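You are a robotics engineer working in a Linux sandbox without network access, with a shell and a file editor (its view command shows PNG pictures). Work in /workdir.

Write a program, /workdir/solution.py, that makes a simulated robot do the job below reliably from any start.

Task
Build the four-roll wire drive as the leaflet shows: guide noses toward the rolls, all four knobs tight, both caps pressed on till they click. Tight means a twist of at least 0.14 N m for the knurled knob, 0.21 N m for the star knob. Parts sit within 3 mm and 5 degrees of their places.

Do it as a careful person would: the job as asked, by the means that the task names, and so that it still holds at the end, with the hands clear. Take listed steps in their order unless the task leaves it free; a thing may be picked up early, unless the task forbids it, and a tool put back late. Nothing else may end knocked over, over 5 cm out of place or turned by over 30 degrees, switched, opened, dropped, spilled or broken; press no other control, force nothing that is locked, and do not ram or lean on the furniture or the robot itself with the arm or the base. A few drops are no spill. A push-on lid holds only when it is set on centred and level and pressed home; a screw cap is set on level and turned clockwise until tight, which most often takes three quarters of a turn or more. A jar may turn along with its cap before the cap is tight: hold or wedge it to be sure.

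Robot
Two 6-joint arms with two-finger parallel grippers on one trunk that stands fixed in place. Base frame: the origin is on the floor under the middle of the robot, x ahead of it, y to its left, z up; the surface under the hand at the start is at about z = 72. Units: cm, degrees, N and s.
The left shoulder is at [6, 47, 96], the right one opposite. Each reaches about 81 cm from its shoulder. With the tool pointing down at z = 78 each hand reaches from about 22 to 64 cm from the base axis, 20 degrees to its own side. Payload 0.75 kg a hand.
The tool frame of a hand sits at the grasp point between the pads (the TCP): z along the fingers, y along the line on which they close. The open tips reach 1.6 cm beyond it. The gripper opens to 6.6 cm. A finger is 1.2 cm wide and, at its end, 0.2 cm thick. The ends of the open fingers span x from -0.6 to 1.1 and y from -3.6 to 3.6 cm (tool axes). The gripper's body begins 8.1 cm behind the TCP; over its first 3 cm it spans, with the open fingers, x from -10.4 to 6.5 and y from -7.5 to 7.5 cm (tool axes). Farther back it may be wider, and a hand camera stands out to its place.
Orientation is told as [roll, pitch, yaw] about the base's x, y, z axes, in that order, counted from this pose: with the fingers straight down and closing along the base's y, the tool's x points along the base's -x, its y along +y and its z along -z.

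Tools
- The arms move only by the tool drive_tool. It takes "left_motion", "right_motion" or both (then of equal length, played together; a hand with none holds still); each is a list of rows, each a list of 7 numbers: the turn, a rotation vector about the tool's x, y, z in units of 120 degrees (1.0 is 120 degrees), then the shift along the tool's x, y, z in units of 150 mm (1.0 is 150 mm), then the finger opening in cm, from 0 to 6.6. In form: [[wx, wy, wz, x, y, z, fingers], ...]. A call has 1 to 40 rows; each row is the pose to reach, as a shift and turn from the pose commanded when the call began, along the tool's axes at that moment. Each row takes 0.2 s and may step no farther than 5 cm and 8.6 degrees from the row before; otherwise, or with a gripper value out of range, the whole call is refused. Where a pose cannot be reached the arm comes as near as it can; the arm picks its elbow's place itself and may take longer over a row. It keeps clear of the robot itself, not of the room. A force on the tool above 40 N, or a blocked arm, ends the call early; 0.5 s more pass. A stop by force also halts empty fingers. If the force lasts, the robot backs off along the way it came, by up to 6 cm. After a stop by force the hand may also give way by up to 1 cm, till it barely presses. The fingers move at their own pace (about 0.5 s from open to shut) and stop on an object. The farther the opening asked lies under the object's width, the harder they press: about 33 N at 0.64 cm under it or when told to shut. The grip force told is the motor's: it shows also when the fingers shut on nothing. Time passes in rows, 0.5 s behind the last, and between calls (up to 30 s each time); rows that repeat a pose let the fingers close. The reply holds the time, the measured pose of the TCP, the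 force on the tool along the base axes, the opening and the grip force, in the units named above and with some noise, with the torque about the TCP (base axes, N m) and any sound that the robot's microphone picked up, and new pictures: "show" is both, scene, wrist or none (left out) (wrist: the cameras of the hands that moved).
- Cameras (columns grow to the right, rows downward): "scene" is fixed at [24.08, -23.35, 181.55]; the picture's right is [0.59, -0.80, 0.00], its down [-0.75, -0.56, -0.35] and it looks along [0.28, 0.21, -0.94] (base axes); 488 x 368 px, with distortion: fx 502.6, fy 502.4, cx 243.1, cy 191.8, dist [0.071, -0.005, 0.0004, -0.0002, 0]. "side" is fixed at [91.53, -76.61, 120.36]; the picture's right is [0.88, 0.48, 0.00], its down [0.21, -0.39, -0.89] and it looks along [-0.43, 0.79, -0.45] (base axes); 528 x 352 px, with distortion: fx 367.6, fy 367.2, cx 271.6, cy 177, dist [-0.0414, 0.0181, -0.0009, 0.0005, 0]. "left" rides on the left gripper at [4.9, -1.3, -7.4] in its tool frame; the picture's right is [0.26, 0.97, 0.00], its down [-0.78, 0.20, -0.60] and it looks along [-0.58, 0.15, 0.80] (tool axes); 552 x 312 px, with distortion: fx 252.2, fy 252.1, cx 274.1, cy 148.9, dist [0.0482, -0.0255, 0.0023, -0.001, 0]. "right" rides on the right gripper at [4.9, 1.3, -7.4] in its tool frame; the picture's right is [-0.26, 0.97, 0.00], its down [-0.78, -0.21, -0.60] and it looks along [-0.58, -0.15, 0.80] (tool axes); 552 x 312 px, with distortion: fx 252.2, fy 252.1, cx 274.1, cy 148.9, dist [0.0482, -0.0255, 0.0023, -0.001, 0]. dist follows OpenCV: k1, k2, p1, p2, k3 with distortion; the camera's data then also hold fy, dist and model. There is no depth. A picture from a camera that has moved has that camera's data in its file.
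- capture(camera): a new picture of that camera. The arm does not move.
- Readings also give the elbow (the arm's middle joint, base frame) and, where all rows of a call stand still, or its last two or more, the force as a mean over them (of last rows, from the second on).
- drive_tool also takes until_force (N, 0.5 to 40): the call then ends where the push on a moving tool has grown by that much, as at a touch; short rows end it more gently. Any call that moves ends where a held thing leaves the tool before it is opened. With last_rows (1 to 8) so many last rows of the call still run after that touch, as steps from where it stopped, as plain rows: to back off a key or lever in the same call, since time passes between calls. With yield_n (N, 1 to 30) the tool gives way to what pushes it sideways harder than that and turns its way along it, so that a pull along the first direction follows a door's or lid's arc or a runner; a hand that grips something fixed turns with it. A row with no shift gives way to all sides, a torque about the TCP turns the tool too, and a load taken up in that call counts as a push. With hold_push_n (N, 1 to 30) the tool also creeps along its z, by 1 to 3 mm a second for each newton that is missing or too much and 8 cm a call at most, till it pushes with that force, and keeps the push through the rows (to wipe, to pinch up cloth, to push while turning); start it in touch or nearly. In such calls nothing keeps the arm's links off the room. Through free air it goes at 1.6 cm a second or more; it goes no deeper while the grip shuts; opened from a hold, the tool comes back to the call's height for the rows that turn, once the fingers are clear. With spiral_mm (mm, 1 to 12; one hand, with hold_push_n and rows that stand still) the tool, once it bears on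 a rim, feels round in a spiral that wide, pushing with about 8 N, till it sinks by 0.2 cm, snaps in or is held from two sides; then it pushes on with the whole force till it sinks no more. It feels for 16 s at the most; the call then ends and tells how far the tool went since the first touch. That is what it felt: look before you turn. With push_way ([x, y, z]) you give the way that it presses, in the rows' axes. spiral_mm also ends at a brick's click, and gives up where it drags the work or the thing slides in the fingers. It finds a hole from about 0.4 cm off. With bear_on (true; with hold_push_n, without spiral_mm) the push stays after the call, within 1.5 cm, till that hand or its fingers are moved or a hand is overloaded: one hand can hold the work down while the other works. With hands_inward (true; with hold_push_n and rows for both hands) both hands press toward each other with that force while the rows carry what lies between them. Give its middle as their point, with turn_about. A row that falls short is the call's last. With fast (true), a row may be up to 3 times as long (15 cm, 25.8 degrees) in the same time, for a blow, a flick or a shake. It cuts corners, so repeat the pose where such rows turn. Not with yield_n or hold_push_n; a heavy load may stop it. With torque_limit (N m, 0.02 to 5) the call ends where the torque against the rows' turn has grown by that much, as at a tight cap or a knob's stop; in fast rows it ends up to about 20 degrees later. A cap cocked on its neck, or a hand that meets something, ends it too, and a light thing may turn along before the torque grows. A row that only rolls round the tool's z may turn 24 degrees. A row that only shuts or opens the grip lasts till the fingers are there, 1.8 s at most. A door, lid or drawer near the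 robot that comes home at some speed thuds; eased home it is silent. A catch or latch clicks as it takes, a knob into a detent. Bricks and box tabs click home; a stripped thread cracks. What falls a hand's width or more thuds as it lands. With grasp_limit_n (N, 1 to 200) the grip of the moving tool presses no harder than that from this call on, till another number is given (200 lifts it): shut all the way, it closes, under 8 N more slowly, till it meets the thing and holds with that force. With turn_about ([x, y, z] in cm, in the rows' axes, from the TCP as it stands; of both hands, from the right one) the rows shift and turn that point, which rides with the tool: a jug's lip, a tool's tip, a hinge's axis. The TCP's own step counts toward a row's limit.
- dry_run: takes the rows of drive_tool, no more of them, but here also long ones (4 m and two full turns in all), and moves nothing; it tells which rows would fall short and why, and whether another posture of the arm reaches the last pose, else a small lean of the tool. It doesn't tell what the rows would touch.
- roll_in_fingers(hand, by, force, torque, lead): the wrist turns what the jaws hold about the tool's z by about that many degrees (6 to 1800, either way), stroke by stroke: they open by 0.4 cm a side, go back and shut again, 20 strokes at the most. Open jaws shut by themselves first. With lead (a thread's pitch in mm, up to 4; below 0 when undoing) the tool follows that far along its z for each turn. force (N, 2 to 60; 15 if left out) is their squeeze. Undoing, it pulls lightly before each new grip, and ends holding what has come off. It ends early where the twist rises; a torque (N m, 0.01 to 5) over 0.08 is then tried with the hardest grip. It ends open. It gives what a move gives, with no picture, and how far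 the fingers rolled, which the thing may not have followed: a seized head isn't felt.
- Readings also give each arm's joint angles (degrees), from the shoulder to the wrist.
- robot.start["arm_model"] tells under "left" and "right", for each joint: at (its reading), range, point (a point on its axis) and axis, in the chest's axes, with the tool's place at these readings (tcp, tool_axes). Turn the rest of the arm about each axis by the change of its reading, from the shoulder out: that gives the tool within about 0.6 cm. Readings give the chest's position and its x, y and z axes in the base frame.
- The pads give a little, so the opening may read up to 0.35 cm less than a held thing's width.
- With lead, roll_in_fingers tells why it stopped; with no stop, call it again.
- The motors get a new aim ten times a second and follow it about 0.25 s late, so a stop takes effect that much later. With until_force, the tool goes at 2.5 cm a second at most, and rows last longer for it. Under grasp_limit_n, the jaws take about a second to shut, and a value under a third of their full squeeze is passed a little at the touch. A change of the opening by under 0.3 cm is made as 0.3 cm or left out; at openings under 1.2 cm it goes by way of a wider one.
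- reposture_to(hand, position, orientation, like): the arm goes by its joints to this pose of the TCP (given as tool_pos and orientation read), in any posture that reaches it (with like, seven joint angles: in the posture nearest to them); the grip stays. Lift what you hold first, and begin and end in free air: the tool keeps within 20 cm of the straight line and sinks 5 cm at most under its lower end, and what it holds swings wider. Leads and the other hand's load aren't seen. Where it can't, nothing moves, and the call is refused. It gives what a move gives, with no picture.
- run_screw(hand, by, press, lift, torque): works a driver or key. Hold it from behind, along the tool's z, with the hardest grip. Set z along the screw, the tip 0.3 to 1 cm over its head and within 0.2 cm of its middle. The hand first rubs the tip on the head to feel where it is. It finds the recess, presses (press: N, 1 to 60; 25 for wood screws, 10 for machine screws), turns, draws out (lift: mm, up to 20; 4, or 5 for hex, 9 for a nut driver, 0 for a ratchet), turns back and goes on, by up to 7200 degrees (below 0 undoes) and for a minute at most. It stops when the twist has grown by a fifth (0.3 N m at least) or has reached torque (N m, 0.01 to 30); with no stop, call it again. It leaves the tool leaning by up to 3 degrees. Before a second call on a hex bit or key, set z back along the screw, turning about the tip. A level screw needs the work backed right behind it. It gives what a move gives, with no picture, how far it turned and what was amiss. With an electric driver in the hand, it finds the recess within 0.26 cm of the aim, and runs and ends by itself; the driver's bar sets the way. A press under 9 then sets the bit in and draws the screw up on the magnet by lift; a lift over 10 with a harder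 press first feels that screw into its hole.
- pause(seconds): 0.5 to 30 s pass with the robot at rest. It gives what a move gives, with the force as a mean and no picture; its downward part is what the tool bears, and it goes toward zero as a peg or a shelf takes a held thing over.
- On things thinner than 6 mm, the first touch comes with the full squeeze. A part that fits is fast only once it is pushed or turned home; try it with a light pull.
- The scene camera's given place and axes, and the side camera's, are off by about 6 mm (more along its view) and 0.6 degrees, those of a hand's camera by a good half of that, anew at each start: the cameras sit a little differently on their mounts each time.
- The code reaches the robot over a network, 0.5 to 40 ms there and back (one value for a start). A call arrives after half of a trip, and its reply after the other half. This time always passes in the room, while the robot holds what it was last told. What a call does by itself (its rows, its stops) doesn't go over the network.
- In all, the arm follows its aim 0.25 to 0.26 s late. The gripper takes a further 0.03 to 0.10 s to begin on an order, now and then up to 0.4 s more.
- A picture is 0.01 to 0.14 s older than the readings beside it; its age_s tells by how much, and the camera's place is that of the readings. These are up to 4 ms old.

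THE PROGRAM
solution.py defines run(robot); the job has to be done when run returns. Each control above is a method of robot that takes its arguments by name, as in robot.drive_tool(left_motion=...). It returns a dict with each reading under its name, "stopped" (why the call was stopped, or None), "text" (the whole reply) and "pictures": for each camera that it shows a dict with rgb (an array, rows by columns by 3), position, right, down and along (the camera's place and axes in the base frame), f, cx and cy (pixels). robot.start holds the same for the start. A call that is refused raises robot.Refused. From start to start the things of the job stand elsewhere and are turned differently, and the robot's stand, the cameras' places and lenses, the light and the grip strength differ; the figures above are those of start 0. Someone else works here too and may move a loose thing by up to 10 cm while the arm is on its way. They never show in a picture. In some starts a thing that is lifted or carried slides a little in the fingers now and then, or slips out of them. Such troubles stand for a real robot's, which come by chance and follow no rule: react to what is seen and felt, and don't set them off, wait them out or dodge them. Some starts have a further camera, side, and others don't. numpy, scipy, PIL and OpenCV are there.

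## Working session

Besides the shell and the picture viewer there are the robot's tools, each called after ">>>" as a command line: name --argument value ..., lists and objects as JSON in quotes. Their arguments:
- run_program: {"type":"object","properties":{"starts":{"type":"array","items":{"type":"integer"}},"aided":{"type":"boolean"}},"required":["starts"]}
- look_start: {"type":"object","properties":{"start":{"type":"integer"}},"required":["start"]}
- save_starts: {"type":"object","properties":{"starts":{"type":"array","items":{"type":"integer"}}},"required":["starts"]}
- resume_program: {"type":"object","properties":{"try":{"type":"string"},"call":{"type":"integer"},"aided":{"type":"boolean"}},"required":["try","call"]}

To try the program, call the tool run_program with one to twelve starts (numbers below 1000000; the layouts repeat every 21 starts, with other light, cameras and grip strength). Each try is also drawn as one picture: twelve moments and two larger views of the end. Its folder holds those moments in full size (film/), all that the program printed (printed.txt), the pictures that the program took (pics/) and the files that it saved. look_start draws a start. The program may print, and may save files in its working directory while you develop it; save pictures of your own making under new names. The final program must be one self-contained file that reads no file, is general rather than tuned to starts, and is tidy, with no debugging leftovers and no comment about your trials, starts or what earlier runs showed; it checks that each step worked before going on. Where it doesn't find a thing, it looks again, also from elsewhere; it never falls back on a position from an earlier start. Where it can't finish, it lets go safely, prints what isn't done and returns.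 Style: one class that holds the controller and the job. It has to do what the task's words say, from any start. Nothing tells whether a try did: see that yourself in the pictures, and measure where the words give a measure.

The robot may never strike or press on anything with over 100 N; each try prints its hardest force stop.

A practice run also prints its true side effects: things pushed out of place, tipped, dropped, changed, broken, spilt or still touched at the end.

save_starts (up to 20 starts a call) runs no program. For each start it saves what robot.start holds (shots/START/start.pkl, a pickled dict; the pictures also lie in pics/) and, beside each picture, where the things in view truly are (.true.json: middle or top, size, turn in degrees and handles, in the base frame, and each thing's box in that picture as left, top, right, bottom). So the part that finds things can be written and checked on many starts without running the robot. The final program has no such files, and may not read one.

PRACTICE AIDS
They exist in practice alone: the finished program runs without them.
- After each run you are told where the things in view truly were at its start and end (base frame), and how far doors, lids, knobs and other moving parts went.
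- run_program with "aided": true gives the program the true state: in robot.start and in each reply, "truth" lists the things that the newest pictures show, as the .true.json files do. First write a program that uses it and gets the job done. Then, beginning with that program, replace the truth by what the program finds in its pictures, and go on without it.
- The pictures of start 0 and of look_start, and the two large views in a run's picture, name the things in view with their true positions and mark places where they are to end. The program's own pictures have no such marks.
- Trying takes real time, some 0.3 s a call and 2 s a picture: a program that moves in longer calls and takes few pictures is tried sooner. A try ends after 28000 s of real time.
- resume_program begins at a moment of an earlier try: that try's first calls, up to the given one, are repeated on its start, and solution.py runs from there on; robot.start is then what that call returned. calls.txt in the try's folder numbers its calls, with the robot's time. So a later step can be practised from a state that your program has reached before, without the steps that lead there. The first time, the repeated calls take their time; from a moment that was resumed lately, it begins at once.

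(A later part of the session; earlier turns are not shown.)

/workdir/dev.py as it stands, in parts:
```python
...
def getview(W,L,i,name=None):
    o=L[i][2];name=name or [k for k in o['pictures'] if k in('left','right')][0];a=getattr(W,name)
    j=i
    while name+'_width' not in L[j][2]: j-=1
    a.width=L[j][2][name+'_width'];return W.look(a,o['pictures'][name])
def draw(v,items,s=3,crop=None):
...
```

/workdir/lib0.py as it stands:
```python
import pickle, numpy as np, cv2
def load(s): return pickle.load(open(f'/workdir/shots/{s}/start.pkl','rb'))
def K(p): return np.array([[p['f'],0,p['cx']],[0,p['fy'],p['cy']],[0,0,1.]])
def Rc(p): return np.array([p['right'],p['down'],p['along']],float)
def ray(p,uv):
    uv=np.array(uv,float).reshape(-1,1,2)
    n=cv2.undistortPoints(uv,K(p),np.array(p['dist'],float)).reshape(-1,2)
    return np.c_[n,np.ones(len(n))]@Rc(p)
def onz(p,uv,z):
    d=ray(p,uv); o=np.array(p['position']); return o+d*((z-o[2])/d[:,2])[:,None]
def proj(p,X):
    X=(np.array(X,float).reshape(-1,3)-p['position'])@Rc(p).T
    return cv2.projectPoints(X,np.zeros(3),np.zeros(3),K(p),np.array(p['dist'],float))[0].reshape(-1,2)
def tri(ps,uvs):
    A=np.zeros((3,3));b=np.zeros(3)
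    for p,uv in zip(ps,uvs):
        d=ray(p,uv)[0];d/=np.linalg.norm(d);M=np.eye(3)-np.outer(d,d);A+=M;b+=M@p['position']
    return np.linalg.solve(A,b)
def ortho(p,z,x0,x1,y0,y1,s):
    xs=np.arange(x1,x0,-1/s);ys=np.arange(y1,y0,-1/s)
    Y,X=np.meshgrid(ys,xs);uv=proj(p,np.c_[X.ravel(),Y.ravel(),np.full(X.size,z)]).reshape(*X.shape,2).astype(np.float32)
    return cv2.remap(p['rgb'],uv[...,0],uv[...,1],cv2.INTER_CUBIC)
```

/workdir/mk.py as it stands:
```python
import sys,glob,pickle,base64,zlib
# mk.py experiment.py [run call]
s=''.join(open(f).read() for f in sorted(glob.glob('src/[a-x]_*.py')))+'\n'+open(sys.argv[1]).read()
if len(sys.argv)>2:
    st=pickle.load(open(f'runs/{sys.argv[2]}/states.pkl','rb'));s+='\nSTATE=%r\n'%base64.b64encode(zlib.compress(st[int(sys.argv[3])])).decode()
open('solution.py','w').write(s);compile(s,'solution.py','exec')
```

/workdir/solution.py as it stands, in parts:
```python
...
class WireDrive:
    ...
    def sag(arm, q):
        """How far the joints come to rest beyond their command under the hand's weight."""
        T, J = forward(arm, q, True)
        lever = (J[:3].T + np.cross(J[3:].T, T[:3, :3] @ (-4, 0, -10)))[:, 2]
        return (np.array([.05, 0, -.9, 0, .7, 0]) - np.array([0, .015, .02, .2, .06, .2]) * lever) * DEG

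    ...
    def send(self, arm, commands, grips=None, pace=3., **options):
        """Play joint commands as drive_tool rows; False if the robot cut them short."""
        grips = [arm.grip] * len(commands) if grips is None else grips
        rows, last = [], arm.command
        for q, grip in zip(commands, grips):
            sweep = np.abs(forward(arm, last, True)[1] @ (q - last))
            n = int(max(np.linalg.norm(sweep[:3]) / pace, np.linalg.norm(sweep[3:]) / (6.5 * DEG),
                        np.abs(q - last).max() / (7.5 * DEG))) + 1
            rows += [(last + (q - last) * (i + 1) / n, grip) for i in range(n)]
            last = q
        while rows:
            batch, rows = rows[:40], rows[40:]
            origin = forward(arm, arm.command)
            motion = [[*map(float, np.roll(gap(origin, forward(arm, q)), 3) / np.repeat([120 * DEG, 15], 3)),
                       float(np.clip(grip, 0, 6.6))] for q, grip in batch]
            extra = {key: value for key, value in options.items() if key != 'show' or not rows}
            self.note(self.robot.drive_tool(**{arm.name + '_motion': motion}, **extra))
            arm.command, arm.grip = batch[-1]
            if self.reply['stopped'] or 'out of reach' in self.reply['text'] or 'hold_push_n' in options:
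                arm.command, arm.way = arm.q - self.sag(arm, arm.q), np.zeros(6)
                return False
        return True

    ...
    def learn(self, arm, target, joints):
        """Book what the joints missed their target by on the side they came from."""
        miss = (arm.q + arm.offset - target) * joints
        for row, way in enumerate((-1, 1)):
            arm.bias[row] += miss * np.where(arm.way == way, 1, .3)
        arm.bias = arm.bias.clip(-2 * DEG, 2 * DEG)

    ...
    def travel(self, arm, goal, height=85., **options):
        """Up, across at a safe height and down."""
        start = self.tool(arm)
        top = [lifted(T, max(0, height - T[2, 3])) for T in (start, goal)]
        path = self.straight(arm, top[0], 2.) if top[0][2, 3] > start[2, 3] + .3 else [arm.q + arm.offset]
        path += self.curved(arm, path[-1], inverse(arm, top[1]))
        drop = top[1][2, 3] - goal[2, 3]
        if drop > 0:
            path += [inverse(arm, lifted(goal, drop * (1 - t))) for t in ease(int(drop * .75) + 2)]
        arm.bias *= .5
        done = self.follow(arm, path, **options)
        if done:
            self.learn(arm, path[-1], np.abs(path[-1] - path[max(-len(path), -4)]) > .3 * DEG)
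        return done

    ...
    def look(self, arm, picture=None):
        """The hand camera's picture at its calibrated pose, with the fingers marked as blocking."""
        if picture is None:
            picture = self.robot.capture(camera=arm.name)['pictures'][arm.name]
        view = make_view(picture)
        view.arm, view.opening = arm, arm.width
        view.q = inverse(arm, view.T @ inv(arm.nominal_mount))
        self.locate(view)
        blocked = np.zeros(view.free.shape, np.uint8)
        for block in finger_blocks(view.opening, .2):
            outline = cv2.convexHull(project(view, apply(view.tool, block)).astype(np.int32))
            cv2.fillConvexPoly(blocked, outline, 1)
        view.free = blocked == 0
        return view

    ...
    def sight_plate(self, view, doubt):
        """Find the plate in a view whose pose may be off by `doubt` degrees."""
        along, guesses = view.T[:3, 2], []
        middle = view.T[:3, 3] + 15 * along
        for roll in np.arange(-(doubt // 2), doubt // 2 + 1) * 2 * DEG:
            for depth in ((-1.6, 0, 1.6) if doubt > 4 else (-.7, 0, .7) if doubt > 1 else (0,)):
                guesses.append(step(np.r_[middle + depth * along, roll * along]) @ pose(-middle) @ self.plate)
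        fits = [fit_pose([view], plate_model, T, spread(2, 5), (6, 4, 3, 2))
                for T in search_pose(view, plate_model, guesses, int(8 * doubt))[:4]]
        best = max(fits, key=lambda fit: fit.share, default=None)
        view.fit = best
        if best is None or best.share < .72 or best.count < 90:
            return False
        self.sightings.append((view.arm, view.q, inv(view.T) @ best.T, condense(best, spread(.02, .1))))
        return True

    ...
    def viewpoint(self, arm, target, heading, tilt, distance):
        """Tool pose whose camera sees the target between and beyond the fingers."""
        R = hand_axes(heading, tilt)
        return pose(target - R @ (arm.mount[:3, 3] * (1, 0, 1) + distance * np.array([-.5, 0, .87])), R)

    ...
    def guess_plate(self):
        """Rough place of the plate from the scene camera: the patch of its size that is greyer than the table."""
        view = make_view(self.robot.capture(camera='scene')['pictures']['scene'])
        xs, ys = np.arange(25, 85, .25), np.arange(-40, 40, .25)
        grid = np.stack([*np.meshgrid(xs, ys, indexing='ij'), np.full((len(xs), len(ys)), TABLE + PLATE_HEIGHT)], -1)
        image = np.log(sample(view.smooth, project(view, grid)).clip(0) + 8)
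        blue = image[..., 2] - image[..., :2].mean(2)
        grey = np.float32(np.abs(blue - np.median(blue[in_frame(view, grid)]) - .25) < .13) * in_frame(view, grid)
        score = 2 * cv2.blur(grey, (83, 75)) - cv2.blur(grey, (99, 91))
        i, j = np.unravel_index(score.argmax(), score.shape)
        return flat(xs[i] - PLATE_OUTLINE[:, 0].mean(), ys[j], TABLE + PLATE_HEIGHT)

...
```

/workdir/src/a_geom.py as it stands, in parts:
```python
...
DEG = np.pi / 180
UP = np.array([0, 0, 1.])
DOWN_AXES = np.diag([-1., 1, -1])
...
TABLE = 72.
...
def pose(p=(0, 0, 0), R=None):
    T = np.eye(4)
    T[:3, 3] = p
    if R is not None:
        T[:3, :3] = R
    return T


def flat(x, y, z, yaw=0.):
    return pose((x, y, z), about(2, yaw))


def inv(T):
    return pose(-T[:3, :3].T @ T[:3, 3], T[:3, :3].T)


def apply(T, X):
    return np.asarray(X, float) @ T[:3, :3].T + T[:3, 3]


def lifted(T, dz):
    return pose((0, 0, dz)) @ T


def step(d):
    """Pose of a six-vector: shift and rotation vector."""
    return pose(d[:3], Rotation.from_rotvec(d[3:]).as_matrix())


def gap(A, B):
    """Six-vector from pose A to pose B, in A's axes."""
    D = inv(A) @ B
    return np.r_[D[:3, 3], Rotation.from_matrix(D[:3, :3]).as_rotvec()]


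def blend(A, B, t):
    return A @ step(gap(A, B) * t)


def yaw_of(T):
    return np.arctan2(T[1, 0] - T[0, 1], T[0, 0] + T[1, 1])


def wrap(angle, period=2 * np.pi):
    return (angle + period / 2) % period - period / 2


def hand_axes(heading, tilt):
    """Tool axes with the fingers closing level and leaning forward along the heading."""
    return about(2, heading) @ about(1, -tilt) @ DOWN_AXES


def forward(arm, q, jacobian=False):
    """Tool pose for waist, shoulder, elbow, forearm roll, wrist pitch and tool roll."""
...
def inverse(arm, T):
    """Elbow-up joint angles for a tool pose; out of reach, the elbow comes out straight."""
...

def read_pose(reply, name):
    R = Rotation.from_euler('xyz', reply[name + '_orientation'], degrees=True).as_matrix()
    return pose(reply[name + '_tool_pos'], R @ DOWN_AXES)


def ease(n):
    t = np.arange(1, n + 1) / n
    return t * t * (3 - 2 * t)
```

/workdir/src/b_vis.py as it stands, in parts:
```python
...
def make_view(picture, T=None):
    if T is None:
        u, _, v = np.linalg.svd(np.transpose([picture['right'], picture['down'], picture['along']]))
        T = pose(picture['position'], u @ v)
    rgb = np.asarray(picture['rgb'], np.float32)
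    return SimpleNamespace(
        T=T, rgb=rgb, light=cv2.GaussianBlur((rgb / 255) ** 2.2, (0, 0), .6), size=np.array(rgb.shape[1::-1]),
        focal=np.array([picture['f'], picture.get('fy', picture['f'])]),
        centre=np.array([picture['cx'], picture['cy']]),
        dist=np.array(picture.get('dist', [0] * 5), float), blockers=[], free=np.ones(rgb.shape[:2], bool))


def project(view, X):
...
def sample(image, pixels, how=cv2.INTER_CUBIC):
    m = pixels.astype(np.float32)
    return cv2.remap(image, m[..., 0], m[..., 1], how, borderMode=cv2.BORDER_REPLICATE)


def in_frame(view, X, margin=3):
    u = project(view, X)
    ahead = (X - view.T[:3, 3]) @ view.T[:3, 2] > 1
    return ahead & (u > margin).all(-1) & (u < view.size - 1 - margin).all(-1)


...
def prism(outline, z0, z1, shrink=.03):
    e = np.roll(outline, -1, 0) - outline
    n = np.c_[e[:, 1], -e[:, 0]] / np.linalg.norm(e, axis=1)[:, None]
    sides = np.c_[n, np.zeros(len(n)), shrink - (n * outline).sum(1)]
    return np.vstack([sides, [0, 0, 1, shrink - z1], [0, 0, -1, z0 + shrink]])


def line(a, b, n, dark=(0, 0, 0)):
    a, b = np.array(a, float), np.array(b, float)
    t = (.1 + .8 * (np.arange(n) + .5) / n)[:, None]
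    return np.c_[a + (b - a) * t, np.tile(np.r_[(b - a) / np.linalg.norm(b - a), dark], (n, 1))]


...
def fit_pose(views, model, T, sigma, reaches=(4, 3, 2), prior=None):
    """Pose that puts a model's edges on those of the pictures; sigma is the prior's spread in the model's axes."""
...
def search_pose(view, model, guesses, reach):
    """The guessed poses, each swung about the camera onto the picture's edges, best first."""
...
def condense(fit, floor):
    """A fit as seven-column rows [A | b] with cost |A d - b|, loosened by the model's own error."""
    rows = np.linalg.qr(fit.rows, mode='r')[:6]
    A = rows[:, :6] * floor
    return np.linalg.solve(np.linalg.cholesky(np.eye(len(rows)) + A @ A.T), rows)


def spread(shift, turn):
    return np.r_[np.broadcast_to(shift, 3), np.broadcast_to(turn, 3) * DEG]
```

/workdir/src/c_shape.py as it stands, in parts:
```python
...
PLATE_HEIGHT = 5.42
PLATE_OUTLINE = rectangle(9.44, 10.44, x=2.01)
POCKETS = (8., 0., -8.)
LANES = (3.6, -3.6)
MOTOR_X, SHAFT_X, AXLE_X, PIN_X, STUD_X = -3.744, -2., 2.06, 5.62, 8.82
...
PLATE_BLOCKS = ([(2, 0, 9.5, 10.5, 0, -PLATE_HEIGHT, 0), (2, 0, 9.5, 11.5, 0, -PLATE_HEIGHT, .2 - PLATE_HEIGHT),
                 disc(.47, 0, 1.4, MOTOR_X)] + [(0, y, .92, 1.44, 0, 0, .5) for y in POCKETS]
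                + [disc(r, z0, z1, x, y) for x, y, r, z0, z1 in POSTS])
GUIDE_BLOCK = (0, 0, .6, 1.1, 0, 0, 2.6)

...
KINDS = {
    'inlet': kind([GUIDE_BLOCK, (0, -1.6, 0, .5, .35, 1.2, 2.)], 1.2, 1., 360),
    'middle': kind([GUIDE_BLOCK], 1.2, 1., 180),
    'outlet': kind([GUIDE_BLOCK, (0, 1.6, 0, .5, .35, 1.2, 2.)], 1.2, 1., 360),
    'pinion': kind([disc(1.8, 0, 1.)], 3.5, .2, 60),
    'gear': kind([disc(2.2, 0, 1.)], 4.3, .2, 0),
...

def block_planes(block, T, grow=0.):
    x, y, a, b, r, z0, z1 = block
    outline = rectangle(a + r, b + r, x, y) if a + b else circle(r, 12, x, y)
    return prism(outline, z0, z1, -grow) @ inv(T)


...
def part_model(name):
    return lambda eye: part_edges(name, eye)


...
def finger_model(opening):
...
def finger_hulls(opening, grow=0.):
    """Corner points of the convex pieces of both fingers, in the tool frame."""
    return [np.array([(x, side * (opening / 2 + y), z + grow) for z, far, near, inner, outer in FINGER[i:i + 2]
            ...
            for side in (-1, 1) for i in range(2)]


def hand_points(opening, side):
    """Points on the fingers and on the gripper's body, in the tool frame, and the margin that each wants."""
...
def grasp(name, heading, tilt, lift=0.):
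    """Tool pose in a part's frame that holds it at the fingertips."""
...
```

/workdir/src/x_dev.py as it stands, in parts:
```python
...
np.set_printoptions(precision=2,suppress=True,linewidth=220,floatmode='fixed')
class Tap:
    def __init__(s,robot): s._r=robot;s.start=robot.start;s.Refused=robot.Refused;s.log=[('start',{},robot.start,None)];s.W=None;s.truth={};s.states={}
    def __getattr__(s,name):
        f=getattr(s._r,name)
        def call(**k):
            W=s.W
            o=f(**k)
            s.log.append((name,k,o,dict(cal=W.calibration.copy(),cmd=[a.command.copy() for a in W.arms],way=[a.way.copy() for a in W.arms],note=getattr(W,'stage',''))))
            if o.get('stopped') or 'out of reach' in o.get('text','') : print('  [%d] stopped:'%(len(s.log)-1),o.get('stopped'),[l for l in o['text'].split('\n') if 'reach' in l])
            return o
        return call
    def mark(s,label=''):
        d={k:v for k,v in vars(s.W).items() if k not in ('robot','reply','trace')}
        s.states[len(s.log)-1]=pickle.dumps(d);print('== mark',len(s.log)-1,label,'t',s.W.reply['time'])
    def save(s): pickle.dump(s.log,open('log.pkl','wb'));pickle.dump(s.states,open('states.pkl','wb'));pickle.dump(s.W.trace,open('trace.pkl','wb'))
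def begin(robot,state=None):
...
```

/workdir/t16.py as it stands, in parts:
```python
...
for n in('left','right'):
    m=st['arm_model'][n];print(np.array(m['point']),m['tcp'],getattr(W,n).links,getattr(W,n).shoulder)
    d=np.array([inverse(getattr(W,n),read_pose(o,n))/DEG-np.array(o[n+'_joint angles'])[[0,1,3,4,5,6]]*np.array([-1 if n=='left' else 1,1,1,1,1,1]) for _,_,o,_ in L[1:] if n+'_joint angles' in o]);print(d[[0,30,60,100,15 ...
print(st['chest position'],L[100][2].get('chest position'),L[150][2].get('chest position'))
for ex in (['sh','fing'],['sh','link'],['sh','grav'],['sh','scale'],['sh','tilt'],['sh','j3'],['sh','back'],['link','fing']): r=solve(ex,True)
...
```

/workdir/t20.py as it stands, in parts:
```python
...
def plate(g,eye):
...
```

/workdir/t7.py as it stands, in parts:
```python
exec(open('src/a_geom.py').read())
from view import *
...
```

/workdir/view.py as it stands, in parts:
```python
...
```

```bash
cd /workdir; python - <<'E'
s=open('src/a_geom.py').read()
s=s.replace('''def read_pose(reply, name):''','''def tool_at(arm, q):
    """Where the tool truly is at the joint readings q."""
    return pose(arm.shift) @ forward(arm, q + arm.offset)


def joints_for(arm, T):
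    """Joint readings at which the tool truly is at the pose T."""
    return inverse(arm, pose(-arm.shift) @ T) - arm.offset


def reach_margin(q):
    """Degrees that the joints keep from their limits and from the wrist's singularity."""
    _, shoulder, elbow, roll, pitch, twist = q / DEG
    return min(-9.5 - shoulder, (elbow - 8) / 2, (pitch - 12) / 2, (120 - pitch) / 2, 150 - elbow,
               (150 - abs(roll)) / 4, (170 - abs(twist)) / 4)


def read_pose(reply, name):''')
open('src/a_geom.py','w').write(s)
E
cat > src/e_core.py <<'E'


# ---------------------------------------------------------------- the controller and the job

FRICTION = np.array([.22, .75, .55, .12, .15, .3]) * DEG
ARM_PRIOR = np.r_[np.array([1.2, .8, .8, 3, 3, 3]) * DEG, .8, .8, .4, spread(.3, .35)]
CALIBRATION_PRIOR = np.r_[3, 3, 3 * DEG, ARM_PRIOR, ARM_PRIOR]
CARRY_HEIGHT = TABLE + PLATE_HEIGHT + 7.5


class WireDrive:
    def __init__(self, robot):
        self.robot = robot
        self.reply = start = robot.start
        self.arms = [self.describe_arm(start, name, side) for name, side in (('left', 1), ('right', -1))]
        self.left, self.right = self.arms
        self.plate = self.leaflet = None
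        self.parts = []
        self.sightings = []
        self.calibration = np.zeros(len(CALIBRATION_PRIOR))

    @staticmethod
    def describe_arm(start, name, side):
        model = start['arm_model'][name]
        points = np.array(model['point'] + [model['tcp']])
        upper, fore, hand = np.linalg.norm(points[[3, 5, 7]] - points[[1, 3, 5]], axis=1)
        arm = SimpleNamespace(name=name, side=side, shoulder=points[1] + start['chest position'],
                              links=(0, upper, fore, 0, 0, hand), offset=np.zeros(6), shift=np.zeros(3),
                              bias=np.zeros((2, 6)), way=np.zeros(6), part=None, held=None, parked=False,
                              grip=start[name + '_width'], width=start[name + '_width'])
        tool = read_pose(start, name)
        arm.q = inverse(arm, tool)
        arm.command = arm.q - WireDrive.sag(arm, arm.q)
        arm.mount = arm.nominal_mount = inv(tool) @ make_view(start['pictures'][name]).T
        return arm

    # ------------------------------------------------------------ moving

    @staticmethod
    def sag(arm, q):
        """How far the joints come to rest beyond their command under the hand's weight."""
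        T, J = forward(arm, q, True)
        lever = (J[:3].T + np.cross(J[3:].T, T[:3, :3] @ (-4, 0, -10)))[:, 2]
        return (np.array([.05, 0, -.9, 0, .7, 0]) - np.array([0, .015, .02, .2, .06, .2]) * lever) * DEG

    @staticmethod
    def tool(arm):
        return tool_at(arm, arm.q)

    def note(self, reply):
        self.reply = reply
        for arm in self.arms:
            arm.q = inverse(arm, read_pose(reply, arm.name))
            arm.width = reply[arm.name + '_width']

    def send(self, arm, commands, grips=None, **options):
        """Play joint commands as drive_tool rows; False if the robot cut them short."""
        grips = [arm.grip] * len(commands) if grips is None else grips
        rows, last = [], arm.command
        for q, grip in zip(commands, grips):
            sweep = np.abs(forward(arm, last, True)[1] @ (q - last))
            n = int(max(np.linalg.norm(sweep[:3]) / 3.5, np.linalg.norm(sweep[3:]) / (7 * DEG),
                        np.abs(q - last).max() / (9 * DEG))) + 1
            rows += [(last + (q - last) * (i + 1) / n, grip) for i in range(n)]
            last = q
        while rows:
            batch, rows = rows[:40], rows[40:]
            origin = forward(arm, arm.command)
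            motion = [[*map(float, np.roll(gap(origin, forward(arm, q)), 3) / np.repeat([120 * DEG, 15], 3)),
                       float(np.clip(grip, 0, 6.6))] for q, grip in batch]
            extra = {key: value for key, value in options.items() if key != 'show' or not rows}
            self.note(self.robot.drive_tool(**{arm.name + '_motion': motion}, **extra))
            arm.command, arm.grip = batch[-1]
            if self.reply['stopped'] or 'out of reach' in self.reply['text'] or 'hold_push_n' in options:
                arm.command, arm.way = arm.q - self.sag(arm, arm.q), np.zeros(6)
                return False
        return True

    def aim(self, arm, q, way):
        """Command that brings the joints to the readings q when they arrive going that way."""
        return q - self.sag(arm, q) + FRICTION * way - (arm.bias[0] * (1 - way) + arm.bias[1] * (1 + way)) / 2

    def follow(self, arm, path, grips=None, rest=0, **options):
        """Go through joint readings, leading each joint by its friction."""
        last, commands = arm.q, []
        for q in path:
            moving = np.abs(q - last) > .06 * DEG
            arm.way = np.where(moving, np.sign(q - last), arm.way)
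            last = np.where(moving, q, last)
            commands.append(self.aim(arm, q, arm.way))
        if grips is not None:
            grips = list(np.broadcast_to(grips, len(path))) + [np.ravel(grips)[-1]] * rest
        return self.send(arm, commands + commands[-1:] * rest, grips, **options)

    @staticmethod
    def straight(arm, start, goal, stride=1.):
        """Joint readings along a straight, eased line."""
        d = gap(start, goal)
        n = int(1.5 * max(np.linalg.norm(d[:3]) / stride, np.linalg.norm(d[3:]) / (5 * DEG))) + 1
        return [joints_for(arm, blend(start, goal, t)) for t in ease(n)]

    @staticmethod
    def curved(arm, start, goal):
        """Eased line in joint space, which keeps the wrist from folding, raised wherever it would dip."""
        ends = tool_at(arm, start), tool_at(arm, goal)
        n = int(1.5 * max(np.linalg.norm(gap(*ends)[:3]) / 3.3, np.abs(goal - start).max() / (8 * DEG))) + 2
        path = []
        for t in ease(n):
            q = start + (goal - start) * t
            p = tool_at(arm, q)[:3, 3]
            dip = max(0, ends[0][2, 3] * (1 - t) + ends[1][2, 3] * t - p[2])
            path.append(q - np.eye(6)[1] * dip / np.linalg.norm((p - arm.shoulder)[:2]))
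        return path

    @staticmethod
    def learn(arm, target, joints):
        """Book what the joints missed their target by on the side they came from."""
        miss = (arm.q - target) * joints
        for row, way in enumerate((-1, 1)):
            arm.bias[row] += miss * np.where(arm.way == way, 1, .3)
        arm.bias = arm.bias.clip(-1.5 * DEG, 1.5 * DEG)

    def glide(self, arm, goal, stride=1., free=True, **options):
        path = self.straight(arm, self.tool(arm), goal, stride)
        moving = np.abs(path[-1] - arm.q) > .3 * DEG
        done = self.follow(arm, path, **options)
        if done and free:
            self.learn(arm, path[-1], .7 * moving)
        return done

    def travel(self, arm, goal, height=CARRY_HEIGHT, **options):
        """Up, across at a safe height and down."""
        start, arm.parked = self.tool(arm), False
        top = [lifted(T, max(0, height - T[2, 3])) for T in (start, goal)]
        path = self.straight(arm, start, top[0], 2.) if top[0][2, 3] > start[2, 3] + .3 else [arm.q]
        path += self.curved(arm, path[-1], joints_for(arm, top[1]))
        if top[1][2, 3] > goal[2, 3]:
            path += self.straight(arm, top[1], goal, 2.)
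        arm.bias *= .5
        done = self.follow(arm, path, **options)
        if done:
            self.learn(arm, path[-1], .7 * (np.abs(path[-1] - path[max(-len(path), -4)]) > .3 * DEG))
        return done

    def hover(self, arm, goal, point, slack, tries=4):
        """Come down on a pose, each time from the same side of every joint, till a tool point is within the slack."""
        q = joints_for(arm, goal)
        above = joints_for(arm, lifted(goal, 1.2)) - q
        aside = np.array([.4, 0, 0, 1, 0, 1]) * DEG * np.where(np.abs(above) > .1 * DEG, np.sign(above), 1)
        for attempt in range(tries):
            self.follow(arm, [q + above * t + aside * t * t for t in (.7, 1, 1, .8, .6, .4, .25, .12, .05, 0)])
            self.learn(arm, q, .8 if attempt == 0 else .6)
            miss = apply(self.tool(arm), point) - apply(goal, point)
            if np.hypot(*miss[:2]) < slack:
                break
        return miss

    def fingers(self, arm, opening, **options):
        return self.send(arm, [arm.command] * 2, [opening] * 2, **options)

    def park(self, arm):
        if not arm.parked:
            self.travel(arm, pose((27, 38 * arm.side, 96), hand_axes(-10 * DEG * arm.side, 0)), 88.)
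        arm.parked = True

    def make_room(self, arm):
        self.park(self.right if arm is self.left else self.left)

    # ------------------------------------------------------------ looking

    def look(self, arm, picture=None):
        """The hand camera's picture at its calibrated pose, with the fingers marked as blocking."""
        if picture is None:
            picture = self.robot.capture(camera=arm.name)['pictures'][arm.name]
        view = make_view(picture)
        view.arm, view.opening = arm, arm.width
        view.q = inverse(arm, view.T @ inv(arm.nominal_mount))
        view.tool = tool_at(arm, view.q)
        view.T = view.tool @ arm.mount
        view.blockers = [ConvexHull(apply(view.tool, hull)).equations for hull in finger_hulls(arm.width, .1)]
        blocked = np.zeros(view.free.shape, np.uint8)
        for hull in finger_hulls(arm.width, .2):
            cv2.fillConvexPoly(blocked, cv2.convexHull(project(view, apply(view.tool, hull)).astype(np.int32)), 1)
        view.free = blocked == 0
        if arm.part:
            arm.part.T = view.tool @ arm.held
        return view

    def among(self, view, subject=None):
        """The view with all known things but its subject as further blockers."""
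        solids = [block_planes(block, part.T, .04) for part in self.parts if part is not subject
                  for block in KINDS[part.kind].blocks]
        if subject is not None:
            solids.append(prism(PLATE_OUTLINE, -1, -.1) @ inv(self.plate))
        return SimpleNamespace(**{**vars(view), 'blockers': view.blockers + solids})

    def set_calibration(self, x):
        self.calibration = x
        self.plate = pose((*x[:2], 0)) @ self.plate_guess @ flat(0, 0, 0, x[2])
        for arm, own in zip(self.arms, x[3:].reshape(2, -1)):
            arm.offset, arm.shift, arm.mount = own[:6], own[6:9], arm.nominal_mount @ step(own[9:])

    def calibrate(self):
        """Joint offsets, arm bases, camera mounts and plate pose that explain all sightings."""
        def residuals(x):
            self.set_calibration(x)
            out = [x / CALIBRATION_PRIOR]
            for arm, q, seen, rows in self.sightings:
                expected = inv(arm.mount)
                if q is not None:
                    expected = expected @ inv(tool_at(arm, q)) @ self.plate
                r = rows[:, :6] @ gap(seen, expected) - rows[:, 6]
                out.append(r / (1 + r @ r / 100) ** .25)
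            return np.hstack(out)
        self.set_calibration(least_squares(residuals, self.calibration, x_scale=CALIBRATION_PRIOR, max_nfev=15).x)

    def sight_fingers(self, view):
        bare = SimpleNamespace(**{**vars(view), 'blockers': [], 'free': np.ones_like(view.free)})
        model = finger_model(view.opening)
        fits = [fit_pose([bare], model, T, spread(.5, 1), (10, 6, 4, 3, 2))
                for T in search_pose(bare, model, [view.tool], 25)]
        if fits and fits[0].share > .7:
            self.sightings.append((view.arm, None, inv(view.T) @ fits[0].T, condense(fits[0], spread(.01, .1))))

    def sight_plate(self, view, doubt):
        """Find the plate in a view whose pose may be off by `doubt` degrees."""
        along, guesses = view.T[:3, 2], []
        middle = view.T[:3, 3] + 15 * along
        for roll in np.arange(-(doubt // 2), doubt // 2 + 1) * 2 * DEG:
            for depth in ((-1.6, 0, 1.6) if doubt > 4 else (-.7, 0, .7) if doubt > 1 else (0,)):
                guesses.append(step(np.r_[middle + depth * along, roll * along]) @ pose(-middle) @ self.plate)
        fits = [fit_pose([view], plate_model, T, spread(2, 5), (6, 4, 3, 2))
                for T in search_pose(view, plate_model, guesses, int(8 * doubt))[:4]]
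        best = max(fits, key=lambda fit: fit.share, default=None)
        say('plate', view.arm.name, best and (round(best.share, 2), best.count))
        if best is None or best.share < .7 or best.count < 90:
            return False
        self.sightings.append((view.arm, view.q, inv(view.T) @ best.T, condense(best, spread(.02, .1))))
        return True

    # ------------------------------------------------------------ finding the plate

    @staticmethod
    def viewpoint(arm, target, heading, tilt, distance):
        """Tool pose whose camera sees the target between and beyond the fingers."""
        R = hand_axes(heading, tilt)
        return pose(target - R @ (arm.mount[:3, 3] * (1, 0, 1) + distance * np.array([-.5, 0, .87])), R)

    @staticmethod
    def bearing(arm, point):
        return np.arctan2(point[1] - arm.shoulder[1], point[0] - arm.shoulder[0])

    def guess_plate(self):
        """Rough place of the plate from the scene camera: the patch of its size that is greyer than the table."""
        view = make_view(self.robot.capture(camera='scene')['pictures']['scene'])
        xs, ys = np.arange(25, 85, .25), np.arange(-40, 40, .25)
        grid = np.stack([*np.meshgrid(xs, ys, indexing='ij'), np.full((len(xs), len(ys)), TABLE + PLATE_HEIGHT)], -1)
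        image = np.log(sample(cv2.GaussianBlur(view.rgb, (0, 0), .6), project(view, grid)).clip(0) + 8)
        blue = image[..., 2] - image[..., :2].mean(2)
        grey = np.float32(np.abs(blue - np.median(blue[in_frame(view, grid)]) - .25) < .13) * in_frame(view, grid)
        score = 2 * cv2.blur(grey, (83, 75)) - cv2.blur(grey, (99, 91))
        i, j = np.unravel_index(score.argmax(), score.shape)
        return flat(xs[i] - PLATE_OUTLINE[:, 0].mean(), ys[j], TABLE + PLATE_HEIGHT)

    def calibrate_arm(self, arm):
        middle, found = apply(self.plate, (1, 0, 0)), 0
        for turn, tilt, distance in ((-25, 12, 24), (-45, 22, 17), (0, 0, 36), (32, 10, 30), (30, 33, 17),
                                     (0, 18, 16), (-15, 8, 30), (15, 20, 22), (-35, 15, 20), (0, 10, 25)):
            heading = self.bearing(arm, middle) - turn * DEG * arm.side
            poses = [self.viewpoint(arm, middle, heading, (tilt + extra) * DEG, distance) for extra in range(0, 25, 3)]
            poses = [T for T in poses if reach_margin(joints_for(arm, T)) > 5 and T[2, 3] > middle[2] + 6]
            if not poses:
                continue
            self.travel(arm, poses[0], 0., rest=2, show='wrist')
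            view = self.look(arm, self.reply['pictures'][arm.name])
            if found < 3:
                self.sight_fingers(view)
            if self.sight_plate(view, 8 if found == 0 else 4 if found < 3 else 2):
                found += 1
                self.calibrate()
            if found == 6:
                break
        return found >= 4
E
cat > src/f_plan.py <<'E'

    # ------------------------------------------------------------ choosing grasps

    def obstacles(self, subject=None):
        things = [(self.plate, PLATE_BLOCKS)] + [(p.T, KINDS[p.kind].blocks) for p in self.parts if p is not subject]
        if self.leaflet is not None:
            things.append((self.leaflet, [(1, 0, 1, 21.3, 0, 0, 31)]))
        return [(inv(T), blocks) for T, blocks in things]

    @staticmethod
    def clearance(arm, tools, opening, obstacles):
        """Room around the hand at each tool pose. What lies right under the fingertips counts less."""
        points, margins = hand_points(opening, arm.side)
        X = np.array([apply(T, points) for T in tools]) + .4 * UP
        room = X[..., 2] - TABLE
        for frame, blocks in obstacles:
            Y = apply(frame, X)
            for block in blocks:
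                near = distance(Y[:, 0], block) < 16
                room[near] = np.minimum(room[near], distance(Y[near], block))
        return (room - margins).min(1)

    def rate(self, arm, tools, opening, obstacles):
        """Merit of tool poses: 1 with ample room and reach, below 0 where there is none."""
        joints = [joints_for(arm, T) for T in tools]
        reach = np.array([min(reach_margin(q), reach_margin(joints_for(arm, lifted(T, 5))))
                          for q, T in zip(joints, tools)])
        merit = np.minimum((reach - 2) / 5, 1)
        good = np.flatnonzero(merit > 0)
        if len(good):
            room = self.clearance(arm, [tools[i] for i in good], opening, obstacles)
            merit[good] = np.minimum(merit[good], (room + .1) / .55)
        return merit - .04 * np.abs(np.array(joints)[:, 3])

    def stances(self, arm, name, T, tilt, spare, obstacles):
        """For each way to hold a part (heading within its symmetry): the best merit and tool pose at the pose T."""
        period = KINDS[name].period or 10 * DEG
        headings = np.arange(0, 360, 10) * DEG
        if name in GUIDES or name == 'star':
            headings = headings[9::18] if name in GUIDES else headings[::6]
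        if not KINDS[name].period:
            T = flat(*T[:3, 3])
        headings = headings[np.abs(wrap(headings + yaw_of(T) - self.bearing(arm, T[:3, 3]))) < 105 * DEG]
        tools, best = [T @ grasp(name, heading, tilt) for heading in headings], {}
        if tools:
            for heading, tool, merit in zip(headings, tools,
                                            self.rate(arm, tools, KINDS[name].width + spare, obstacles)):
                way = round(heading / DEG) % round(period / DEG)
                if merit > best.get(way, (-9,))[0]:
                    best[way] = merit, tool
        return best

    def plan_move(self, part, goals, arms):
        """The best arm, grasp and goal for one pick and place."""
        obstacles, best = self.obstacles(part), SimpleNamespace(merit=-9)
        for arm in arms:
            for tilt in np.arange(0, 49, 6) * DEG:
                picks = self.stances(arm, part.kind, part.T, tilt, .8, obstacles)
                if max([merit for merit, _ in picks.values()], default=-9) <= max(best.merit, 0):
                    continue
                for goal in goals:
                    for way, (merit, tool) in self.stances(arm, part.kind, goal, tilt, .5, obstacles).items():
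                        if way in picks:
                            merits = merit, picks[way][0]
                            merit = min(merits) + .1 * max(merits) - .25 * abs(tilt - 12 * DEG)
                            if merit > best.merit:
                                best = SimpleNamespace(merit=merit, arm=arm, tilt=tilt, goal=goal,
                                                       pick=picks[way][1], put=tool)
        return best
E
python - <<'E'
s=open('/workdir/src/c_shape.py').read()
s=s.replace("GUIDE_BLOCK = (","GUIDES = ('inlet', 'middle', 'outlet')\nGUIDE_BLOCK = (")
s=s.replace('''def block_planes(''','''# The leaflet's steps in their order: the part and its place on the plate.
STEPS = ([(name, (0, y, 0)) for name, y in zip(GUIDES, POCKETS)] + [('pinion', (MOTOR_X, 0, 0))]
         + [(name, (x, y, z)) for name, x, z in (
             ('gear', SHAFT_X, 0), ('drive', SHAFT_X, 1.), ('knurl', SHAFT_X, 2.2), ('arm', AXLE_X, 0),
             ('star', STUD_X, 1.), ('press', AXLE_X, 1.), ('cap', AXLE_X, 2.2)) for y in LANES])


def block_planes(''')
open('/workdir/src/c_shape.py','w').write(s)
s=open('/workdir/src/x_dev.py').read()
s=s.replace("class Tap:","""def say(*a): print('   ',*a)
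KIND={'motor pinion':'pinion','inlet wire guide':'inlet','middle wire guide':'middle','outlet wire guide':'outlet','drive gear':'gear','drive roll':'drive','pressure arm':'arm','pressure roll':'press','knurled knob':'knurl','star knob':'star','axle cap':'cap'}
def truepose(t):
    k=KIND[t['name']];T=flat(*t['centre'][:2],t['foot_top_z'][0],(t['yaw']+90)*DEG)
    return T@pose({'inlet':(0,.65,0),'outlet':(0,-.65,0),'arm':(-3.45,0,0)}.get(k,(0,0,0)))
def sh(T): return np.r_[T[:3,3],Rotation.from_matrix(T[:3,:3]).as_euler('xyz',degrees=True)]
class Tap:""").replace(";pickle.dump(s.W.trace,open('trace.pkl','wb'))","").replace("cmd=[a.command","parts=[(p.kind,p.T.copy()) for p in W.parts],cmd=[a.command")
open('/workdir/src/x_dev.py','w').write(s)
E
cat > t24.py <<'E'
from dev import *
import lib0,json,time
def world(s):
    st=lib0.load(s);W=WireDrive(SimpleNamespace(start=st))
    tr=json.load(open(f'shots/{s}/pics/000_scene.true.json'));tr=tr if isinstance(tr,list) else tr.get('things',tr)
    W.parts=[SimpleNamespace(kind=KIND[t['name']],T=truepose(t),placed=False) for t in tr if t['name'] in KIND]
    W.plate=flat(54,5.5 if s%21 in(3,15) else -4.5,77.42);return W
if __name__=='__main__':
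  for s in (1,3,12):
    W=world(s);print('start',s)
    for name,slot in STEPS:
        ps=[p for p in W.parts if p.kind==name and not p.placed];goal=W.plate@pose(slot)
        if not ps: print(name,'missing');continue
        t0=time.time();p=ps[0];m=W.plan_move(p,[goal],W.arms)
        print(name,p.T[:2,3],'merit %.2f'%m.merit,*((m.arm.name,round(m.tilt/DEG),round(yaw_of(m.pick@pose(R=DOWN_AXES))/DEG),round(yaw_of(m.put@pose(R=DOWN_AXES))/DEG)) if m.merit>-9 else ()),'%.1fs'%(time.time()-t0))
        p.T=goal;p.placed=True
E
ls shots/1/pics; python t24.py
```

```text
000_left.json
000_left.png
000_left.true.json
000_right.json
000_right.png
000_right.true.json
000_scene.json
000_scene.png
000_scene.true.json
000_side.json
000_side.png
000_side.true.jsonTraceback (most recent call last):
  File "/workdir/t24.py", line 1, in <module>
    from dev import *
  File "/workdir/dev.py", line 2, in <module>
    for f in sorted(glob.glob('/workdir/src/[a-x]_*.py')): exec(compile(open(f).read(),f,'exec'))
                                                                ~~~~~~~^^^^^^^^^^^^^^^^^^^^^^^^^
  File "/workdir/src/f_plan.py", line 4
    def obstacles(self, subject=None):
IndentationError: unexpected indent
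```

```bash
cd /workdir; python - <<'E'
s=open('dev.py').read()
s=s.replace("for f in sorted(glob.glob('/workdir/src/[a-x]_*.py')): exec(compile(open(f).read(),f,'exec'))","open('/workdir/tmp/all.py','w').write(''.join(open(f).read() for f in sorted(glob.glob('/workdir/src/[a-x]_*.py'))))\nexec(compile(open('/workdir/tmp/all.py').read(),'/workdir/tmp/all.py','exec'))")
s=s.replace("a.width=L[j][2][name+'_width'];return","a.width=L[j][2][name+'_width'];a.part=None;return")
open('dev.py','w').write(s)
E
python t24.py
```

```text
start 1
inlet [47.60 26.18] merit 1.00 left 30 -117 -90 0.0s
middle [60.60 30.20] merit -1.57 left 6 -117 -90 0.0s
outlet [66.77 22.45] merit -9.00 0.0s
pinion [41.40  8.50] merit 1.00 right 30 48 20 0.1s
gear [49.90 10.00] merit 0.59 left 30 -110 -80 0.1s
gear [62.70 13.20] merit -0.09 left 42 -60 -30 0.1s
drive [43.20 18.10] merit 1.00 left 30 -140 -80 0.1s
drive [54.30 19.30] merit 0.35 left 48 -100 -30 0.1s
knurl [62.60 21.30] merit 1.04 left 24 -20 -50 0.1s
knurl [46.90 32.00] merit 0.94 left 42 80 -50 0.1s
arm [ 43.80 -20.99] merit 0.92 right 42 102 80 0.1s
arm [ 61.38 -22.85] merit 1.07 right 18 36 20 0.1s
star [ 55.20 -23.80] merit -0.01 right 48 59 60 0.0s
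star missing
press [ 35.50 -19.20] merit 0.77 right 36 -60 10 0.1s
press [ 44.20 -29.60] merit 1.05 right 18 -80 0 0.1s
cap [ 58.30 -38.90] merit 1.00 right 30 110 40 0.1s
cap missing
start 3
inlet [50.20 38.48] merit -9.00 0.0s
middle [42.70 24.80] merit 0.93 left 36 -73 -90 0.0s
outlet [72.95 35.75] merit -9.00 0.0s
pinion [33.60 13.10] merit 1.09 left 12 -96 0 0.1s
gear [51.50 19.40] merit 1.07 left 6 -80 -80 0.1s
gear [59.70 20.10] merit 0.79 left 24 -50 -80 0.1s
drive [37.40 23.60] merit 1.07 left 6 -40 -10 0.1s
drive [51.60 29.00] merit 1.06 left 18 80 -70 0.1s
knurl [65.10 33.20] merit 1.10 left 12 -10 -40 0.1s
knurl [46.40 45.10] merit 1.06 left 18 100 -40 0.1s
arm [45.99 -9.96] merit -0.08 left 36 -49 -40 0.1s
arm [ 57.19 -11.74] merit 0.59 right 42 79 70 0.1s
star [ 64.20 -18.90] merit -1.70 right 18 11 60 0.0s
star missing
press [38.60 -8.60] merit 0.95 left 24 -60 10 0.1s
press [ 55.20 -19.10] merit 0.41 right 36 100 30 0.1s
cap [ 62.80 -24.40] merit -0.48 right 48 -30 50 0.1s
cap missing
start 12
inlet [61.84 22.43] merit 1.00 left 30 -76 -90 0.0s
middle [52.30 32.00] merit -1.25 left 48 81 -90 0.0s
outlet [68.63 21.94] merit -2.62 left 42 -59 -90 0.0s
pinion [43.70  4.90] merit 1.00 right 30 27 0 0.1s
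gear [51.10 11.30] merit 0.59 left 30 -110 -80 0.1s
gear [64.00 14.80] merit -0.09 left 42 0 -30 0.1s
drive [37.30 15.10] merit 1.00 left 30 -150 -80 0.1s
drive [48.30 19.00] merit 0.35 left 48 -120 -30 0.1s
knurl [54.90 16.90] merit 1.04 left 24 -40 -50 0.1s
knurl [63.60 36.50] merit 0.93 left 42 50 -50 0.1s
arm [ 59.05 -17.16] merit 0.93 right 42 81 80 0.1s
arm [ 55.38 -22.62] merit 1.07 right 18 22 30 0.1s
star [ 64.60 -28.40] merit -0.02 right 48 61 60 0.0s
star missing
press [ 48.70 -29.00] merit 0.77 right 36 -80 10 0.1s
press [ 56.00 -29.50] merit 1.05 right 18 20 0 0.1s
cap [ 50.10 -22.50] merit 1.00 right 30 130 40 0.1s
cap missing
```

```bash
cd /workdir; cat > src/g_job.py <<'E'

    # ------------------------------------------------------------ picking up

    def find_part(self, part, view, reach, turns=(0,)):
        """Fit a part near where it is thought to stand."""
        view, model = self.among(view, part), part_model(part.kind)
        guesses = [part.T @ flat(0, 0, 0, turn * DEG) for turn in turns]
        fits = []
        for T in search_pose(view, model, guesses, reach)[:3]:
            prior = flat(*T[:2, 3], part.T[2, 3], yaw_of(T))
            fits.append(fit_pose([view], model, T, spread((1, 1, .2), (.4, .4, 8)), (5, 3, 2), prior))
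        return max(fits, key=lambda fit: fit.share, default=None)

    def pick(self, part, plan):
        arm, shape = plan.arm, KINDS[part.kind]
        self.make_room(arm)
        hold = inv(part.T) @ plan.pick
        self.travel(arm, lifted(plan.pick, 4.5), grips=min(6.6, shape.width + 3), show='wrist')
        first = self.look(arm, self.reply['pictures'][arm.name])
        fit = self.find_part(part, first, 40, (-6, 0, 6) if shape.period else (0,))
        say('first', round(fit.share, 2), fit.count, sh(inv(part.T) @ fit.T))
        self.settle_part(part, fit.T)
        self.glide(arm, lifted(part.T @ hold, shape.height - shape.low + .6), grips=shape.width + 1.2, show='wrist')
        second = self.look(arm, self.reply['pictures'][arm.name])
        fit = fit_pose([self.among(view, part) for view in (first, second)], part_model(part.kind), part.T,
                       spread((1, 1, .3), (.4, .4, 8)))
        say('second', round(fit.share, 2), fit.count, sh(inv(part.T) @ fit.T))
        self.settle_part(part, fit.T)
        goal = part.T @ hold
        miss = self.hover(arm, lifted(goal, shape.height - shape.low + .4), inv(hold)[:3, 3], .12, 2)
        self.glide(arm, goal, .5)
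        say('hover miss', miss, 'down miss', self.tool(arm)[:3, 3] - goal[:3, 3])
        arm.held = inv(self.tool(arm)) @ part.T
        self.fingers(arm, 0)
        say('width', arm.width, self.reply[arm.name + '_finger_force'], self.tool(arm)[:3, 3] - goal[:3, 3])
        arm.part = part
        arm.held[1, 3] = 0
        self.glide(arm, lifted(goal, 3), show='wrist')
        return self.check_hold(arm, self.look(arm, self.reply['pictures'][arm.name]))

    @staticmethod
    def settle_part(part, T):
        part.T = flat(*T[:3, 3], yaw_of(T) if KINDS[part.kind].period else yaw_of(part.T))

    def check_hold(self, arm, view):
        fit = fit_pose([view], part_model(arm.part.kind), view.tool @ arm.held, spread((.2, .2, .15), (3, 3, 4)),
                       (6, 4, 3, 2))
        say('hold', round(fit.share, 2), fit.count, sh(inv(view.tool @ arm.held) @ fit.T))
        if not KINDS[arm.part.kind].period:
            fit.T = fit.T @ flat(0, 0, 0, -yaw_of(inv(view.tool @ arm.held) @ fit.T))
        arm.held = inv(view.tool) @ fit.T
        arm.part.T = fit.T
        return fit.share > .6

    def sight_slot(self, view):
        fit = fit_pose([self.among(view)], plate_model, self.plate, spread(.2, .3), (5, 3, 2))
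        say('plate', round(fit.share, 2), fit.count, sh(inv(self.plate) @ fit.T))
        return fit.T
E
cat > exp.py <<'E'
ENTRY=dict(inlet=.5,middle=.5,outlet=.5,pinion=1.4,gear=3.13,drive=2.13,knurl=.93,arm=2.1,star=1.1,press=2.,cap=.8)
def setup(R,W):
    for a in W.arms: W.park(a)
    W.plate_guess=W.guess_plate();W.set_calibration(W.calibration)
    for a in W.arms: W.make_room(a);print(W.calibrate_arm(a))
    print(sh(W.plate));
    for a in W.arms: print(a.offset/DEG,a.shift)
    W.parts=[SimpleNamespace(kind=KIND[t['name']],T=truepose(t),placed=False) for t in R.start['truth'] if t['name'] in KIND]
    d=W.plate@inv(flat(54,-4.5,77.42))
    for p in W.parts: p.T=d@p.T
def rel(W,a,goal): return sh(inv(goal)@W.tool(a)@a.held)
def tr(W,name):
    return [(t['centre'],t['yaw'],t['tilt']) for t in W.reply.get('truth',[]) if KIND.get(t['name'])==name]
def bring(R,W,name,slot,idx=0):
    p=[p for p in W.parts if p.kind==name and not p.placed][idx];goal=W.plate@pose(slot)
    m=W.plan_move(p,[goal],W.arms);a=m.arm
    print('---',name,a.name,'merit %.2f'%m.merit,'tilt',m.tilt/DEG);W.stage='pick '+name
    W.pick(p,m)
    # goal yaw that matches the planned put pose
    want=m.put@a.held;per=KINDS[name].period
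    yaw=yaw_of(inv(goal)@want);yaw=yaw-wrap(yaw,per) if per else yaw
    slotT=pose(slot)@flat(0,0,0,yaw);W.stage='over '+name
    W.travel(a,lifted(W.plate@slotT@inv(a.held),ENTRY[name]+1.2),rest=1,show='wrist')
    v=W.look(a,W.reply['pictures'][a.name]);W.check_hold(a,v);goal=W.sight_slot(v)@slotT
    return a,p,goal
def release(R,W,a,p,goal):
    W.stage='release';W.fingers(a,KINDS[p.kind].width+.7);a.part=None;p.T=goal;p.placed=True
    W.glide(a,lifted(W.tool(a),4),show='wrist');v=W.look(a,W.reply['pictures'][a.name])
    f=W.find_part(p,v,10);print('after',round(f.share,2),sh(inv(goal)@f.T),tr(W,p.kind))
def experiment(R,W):
    setup(R,W);R.mark('calibrated')
    for name,slot in (STEPS[0],STEPS[3],STEPS[4],STEPS[6]):
        a,p,goal=bring(R,W,name,slot);R.mark('over '+name)
        G=goal@inv(a.held);W.stage='insert'
        print('hover',W.hover(a,lifted(G,ENTRY[name]+.3),a.held[:3,3],.04))
        h=ENTRY[name]+.3
        while h>-.5:
            h-=.4;W.follow(a,[joints_for(a,lifted(G,h+d)) for d in (.25,.1,0)]);r=rel(W,a,goal);print('  h %.2f'%h,r,W.reply[a.name+'_force'])
            if r[2]-h>.6: break
        R.capture(camera=a.name)
        if r[2]>.2:
            Rm=forward(a,a.command)[:3,:3]
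            W.send(a,[a.command]*2,hold_push_n=6,spiral_mm=3,push_way=[float(x) for x in Rm.T@-UP],show='wrist');print(W.reply['text'][:600]);print('  spiral',rel(W,a,goal),W.reply['time'])
        release(R,W,a,p,goal);R.mark('done '+name)
E
python mk.py exp.py
```

```text
(no output)
```

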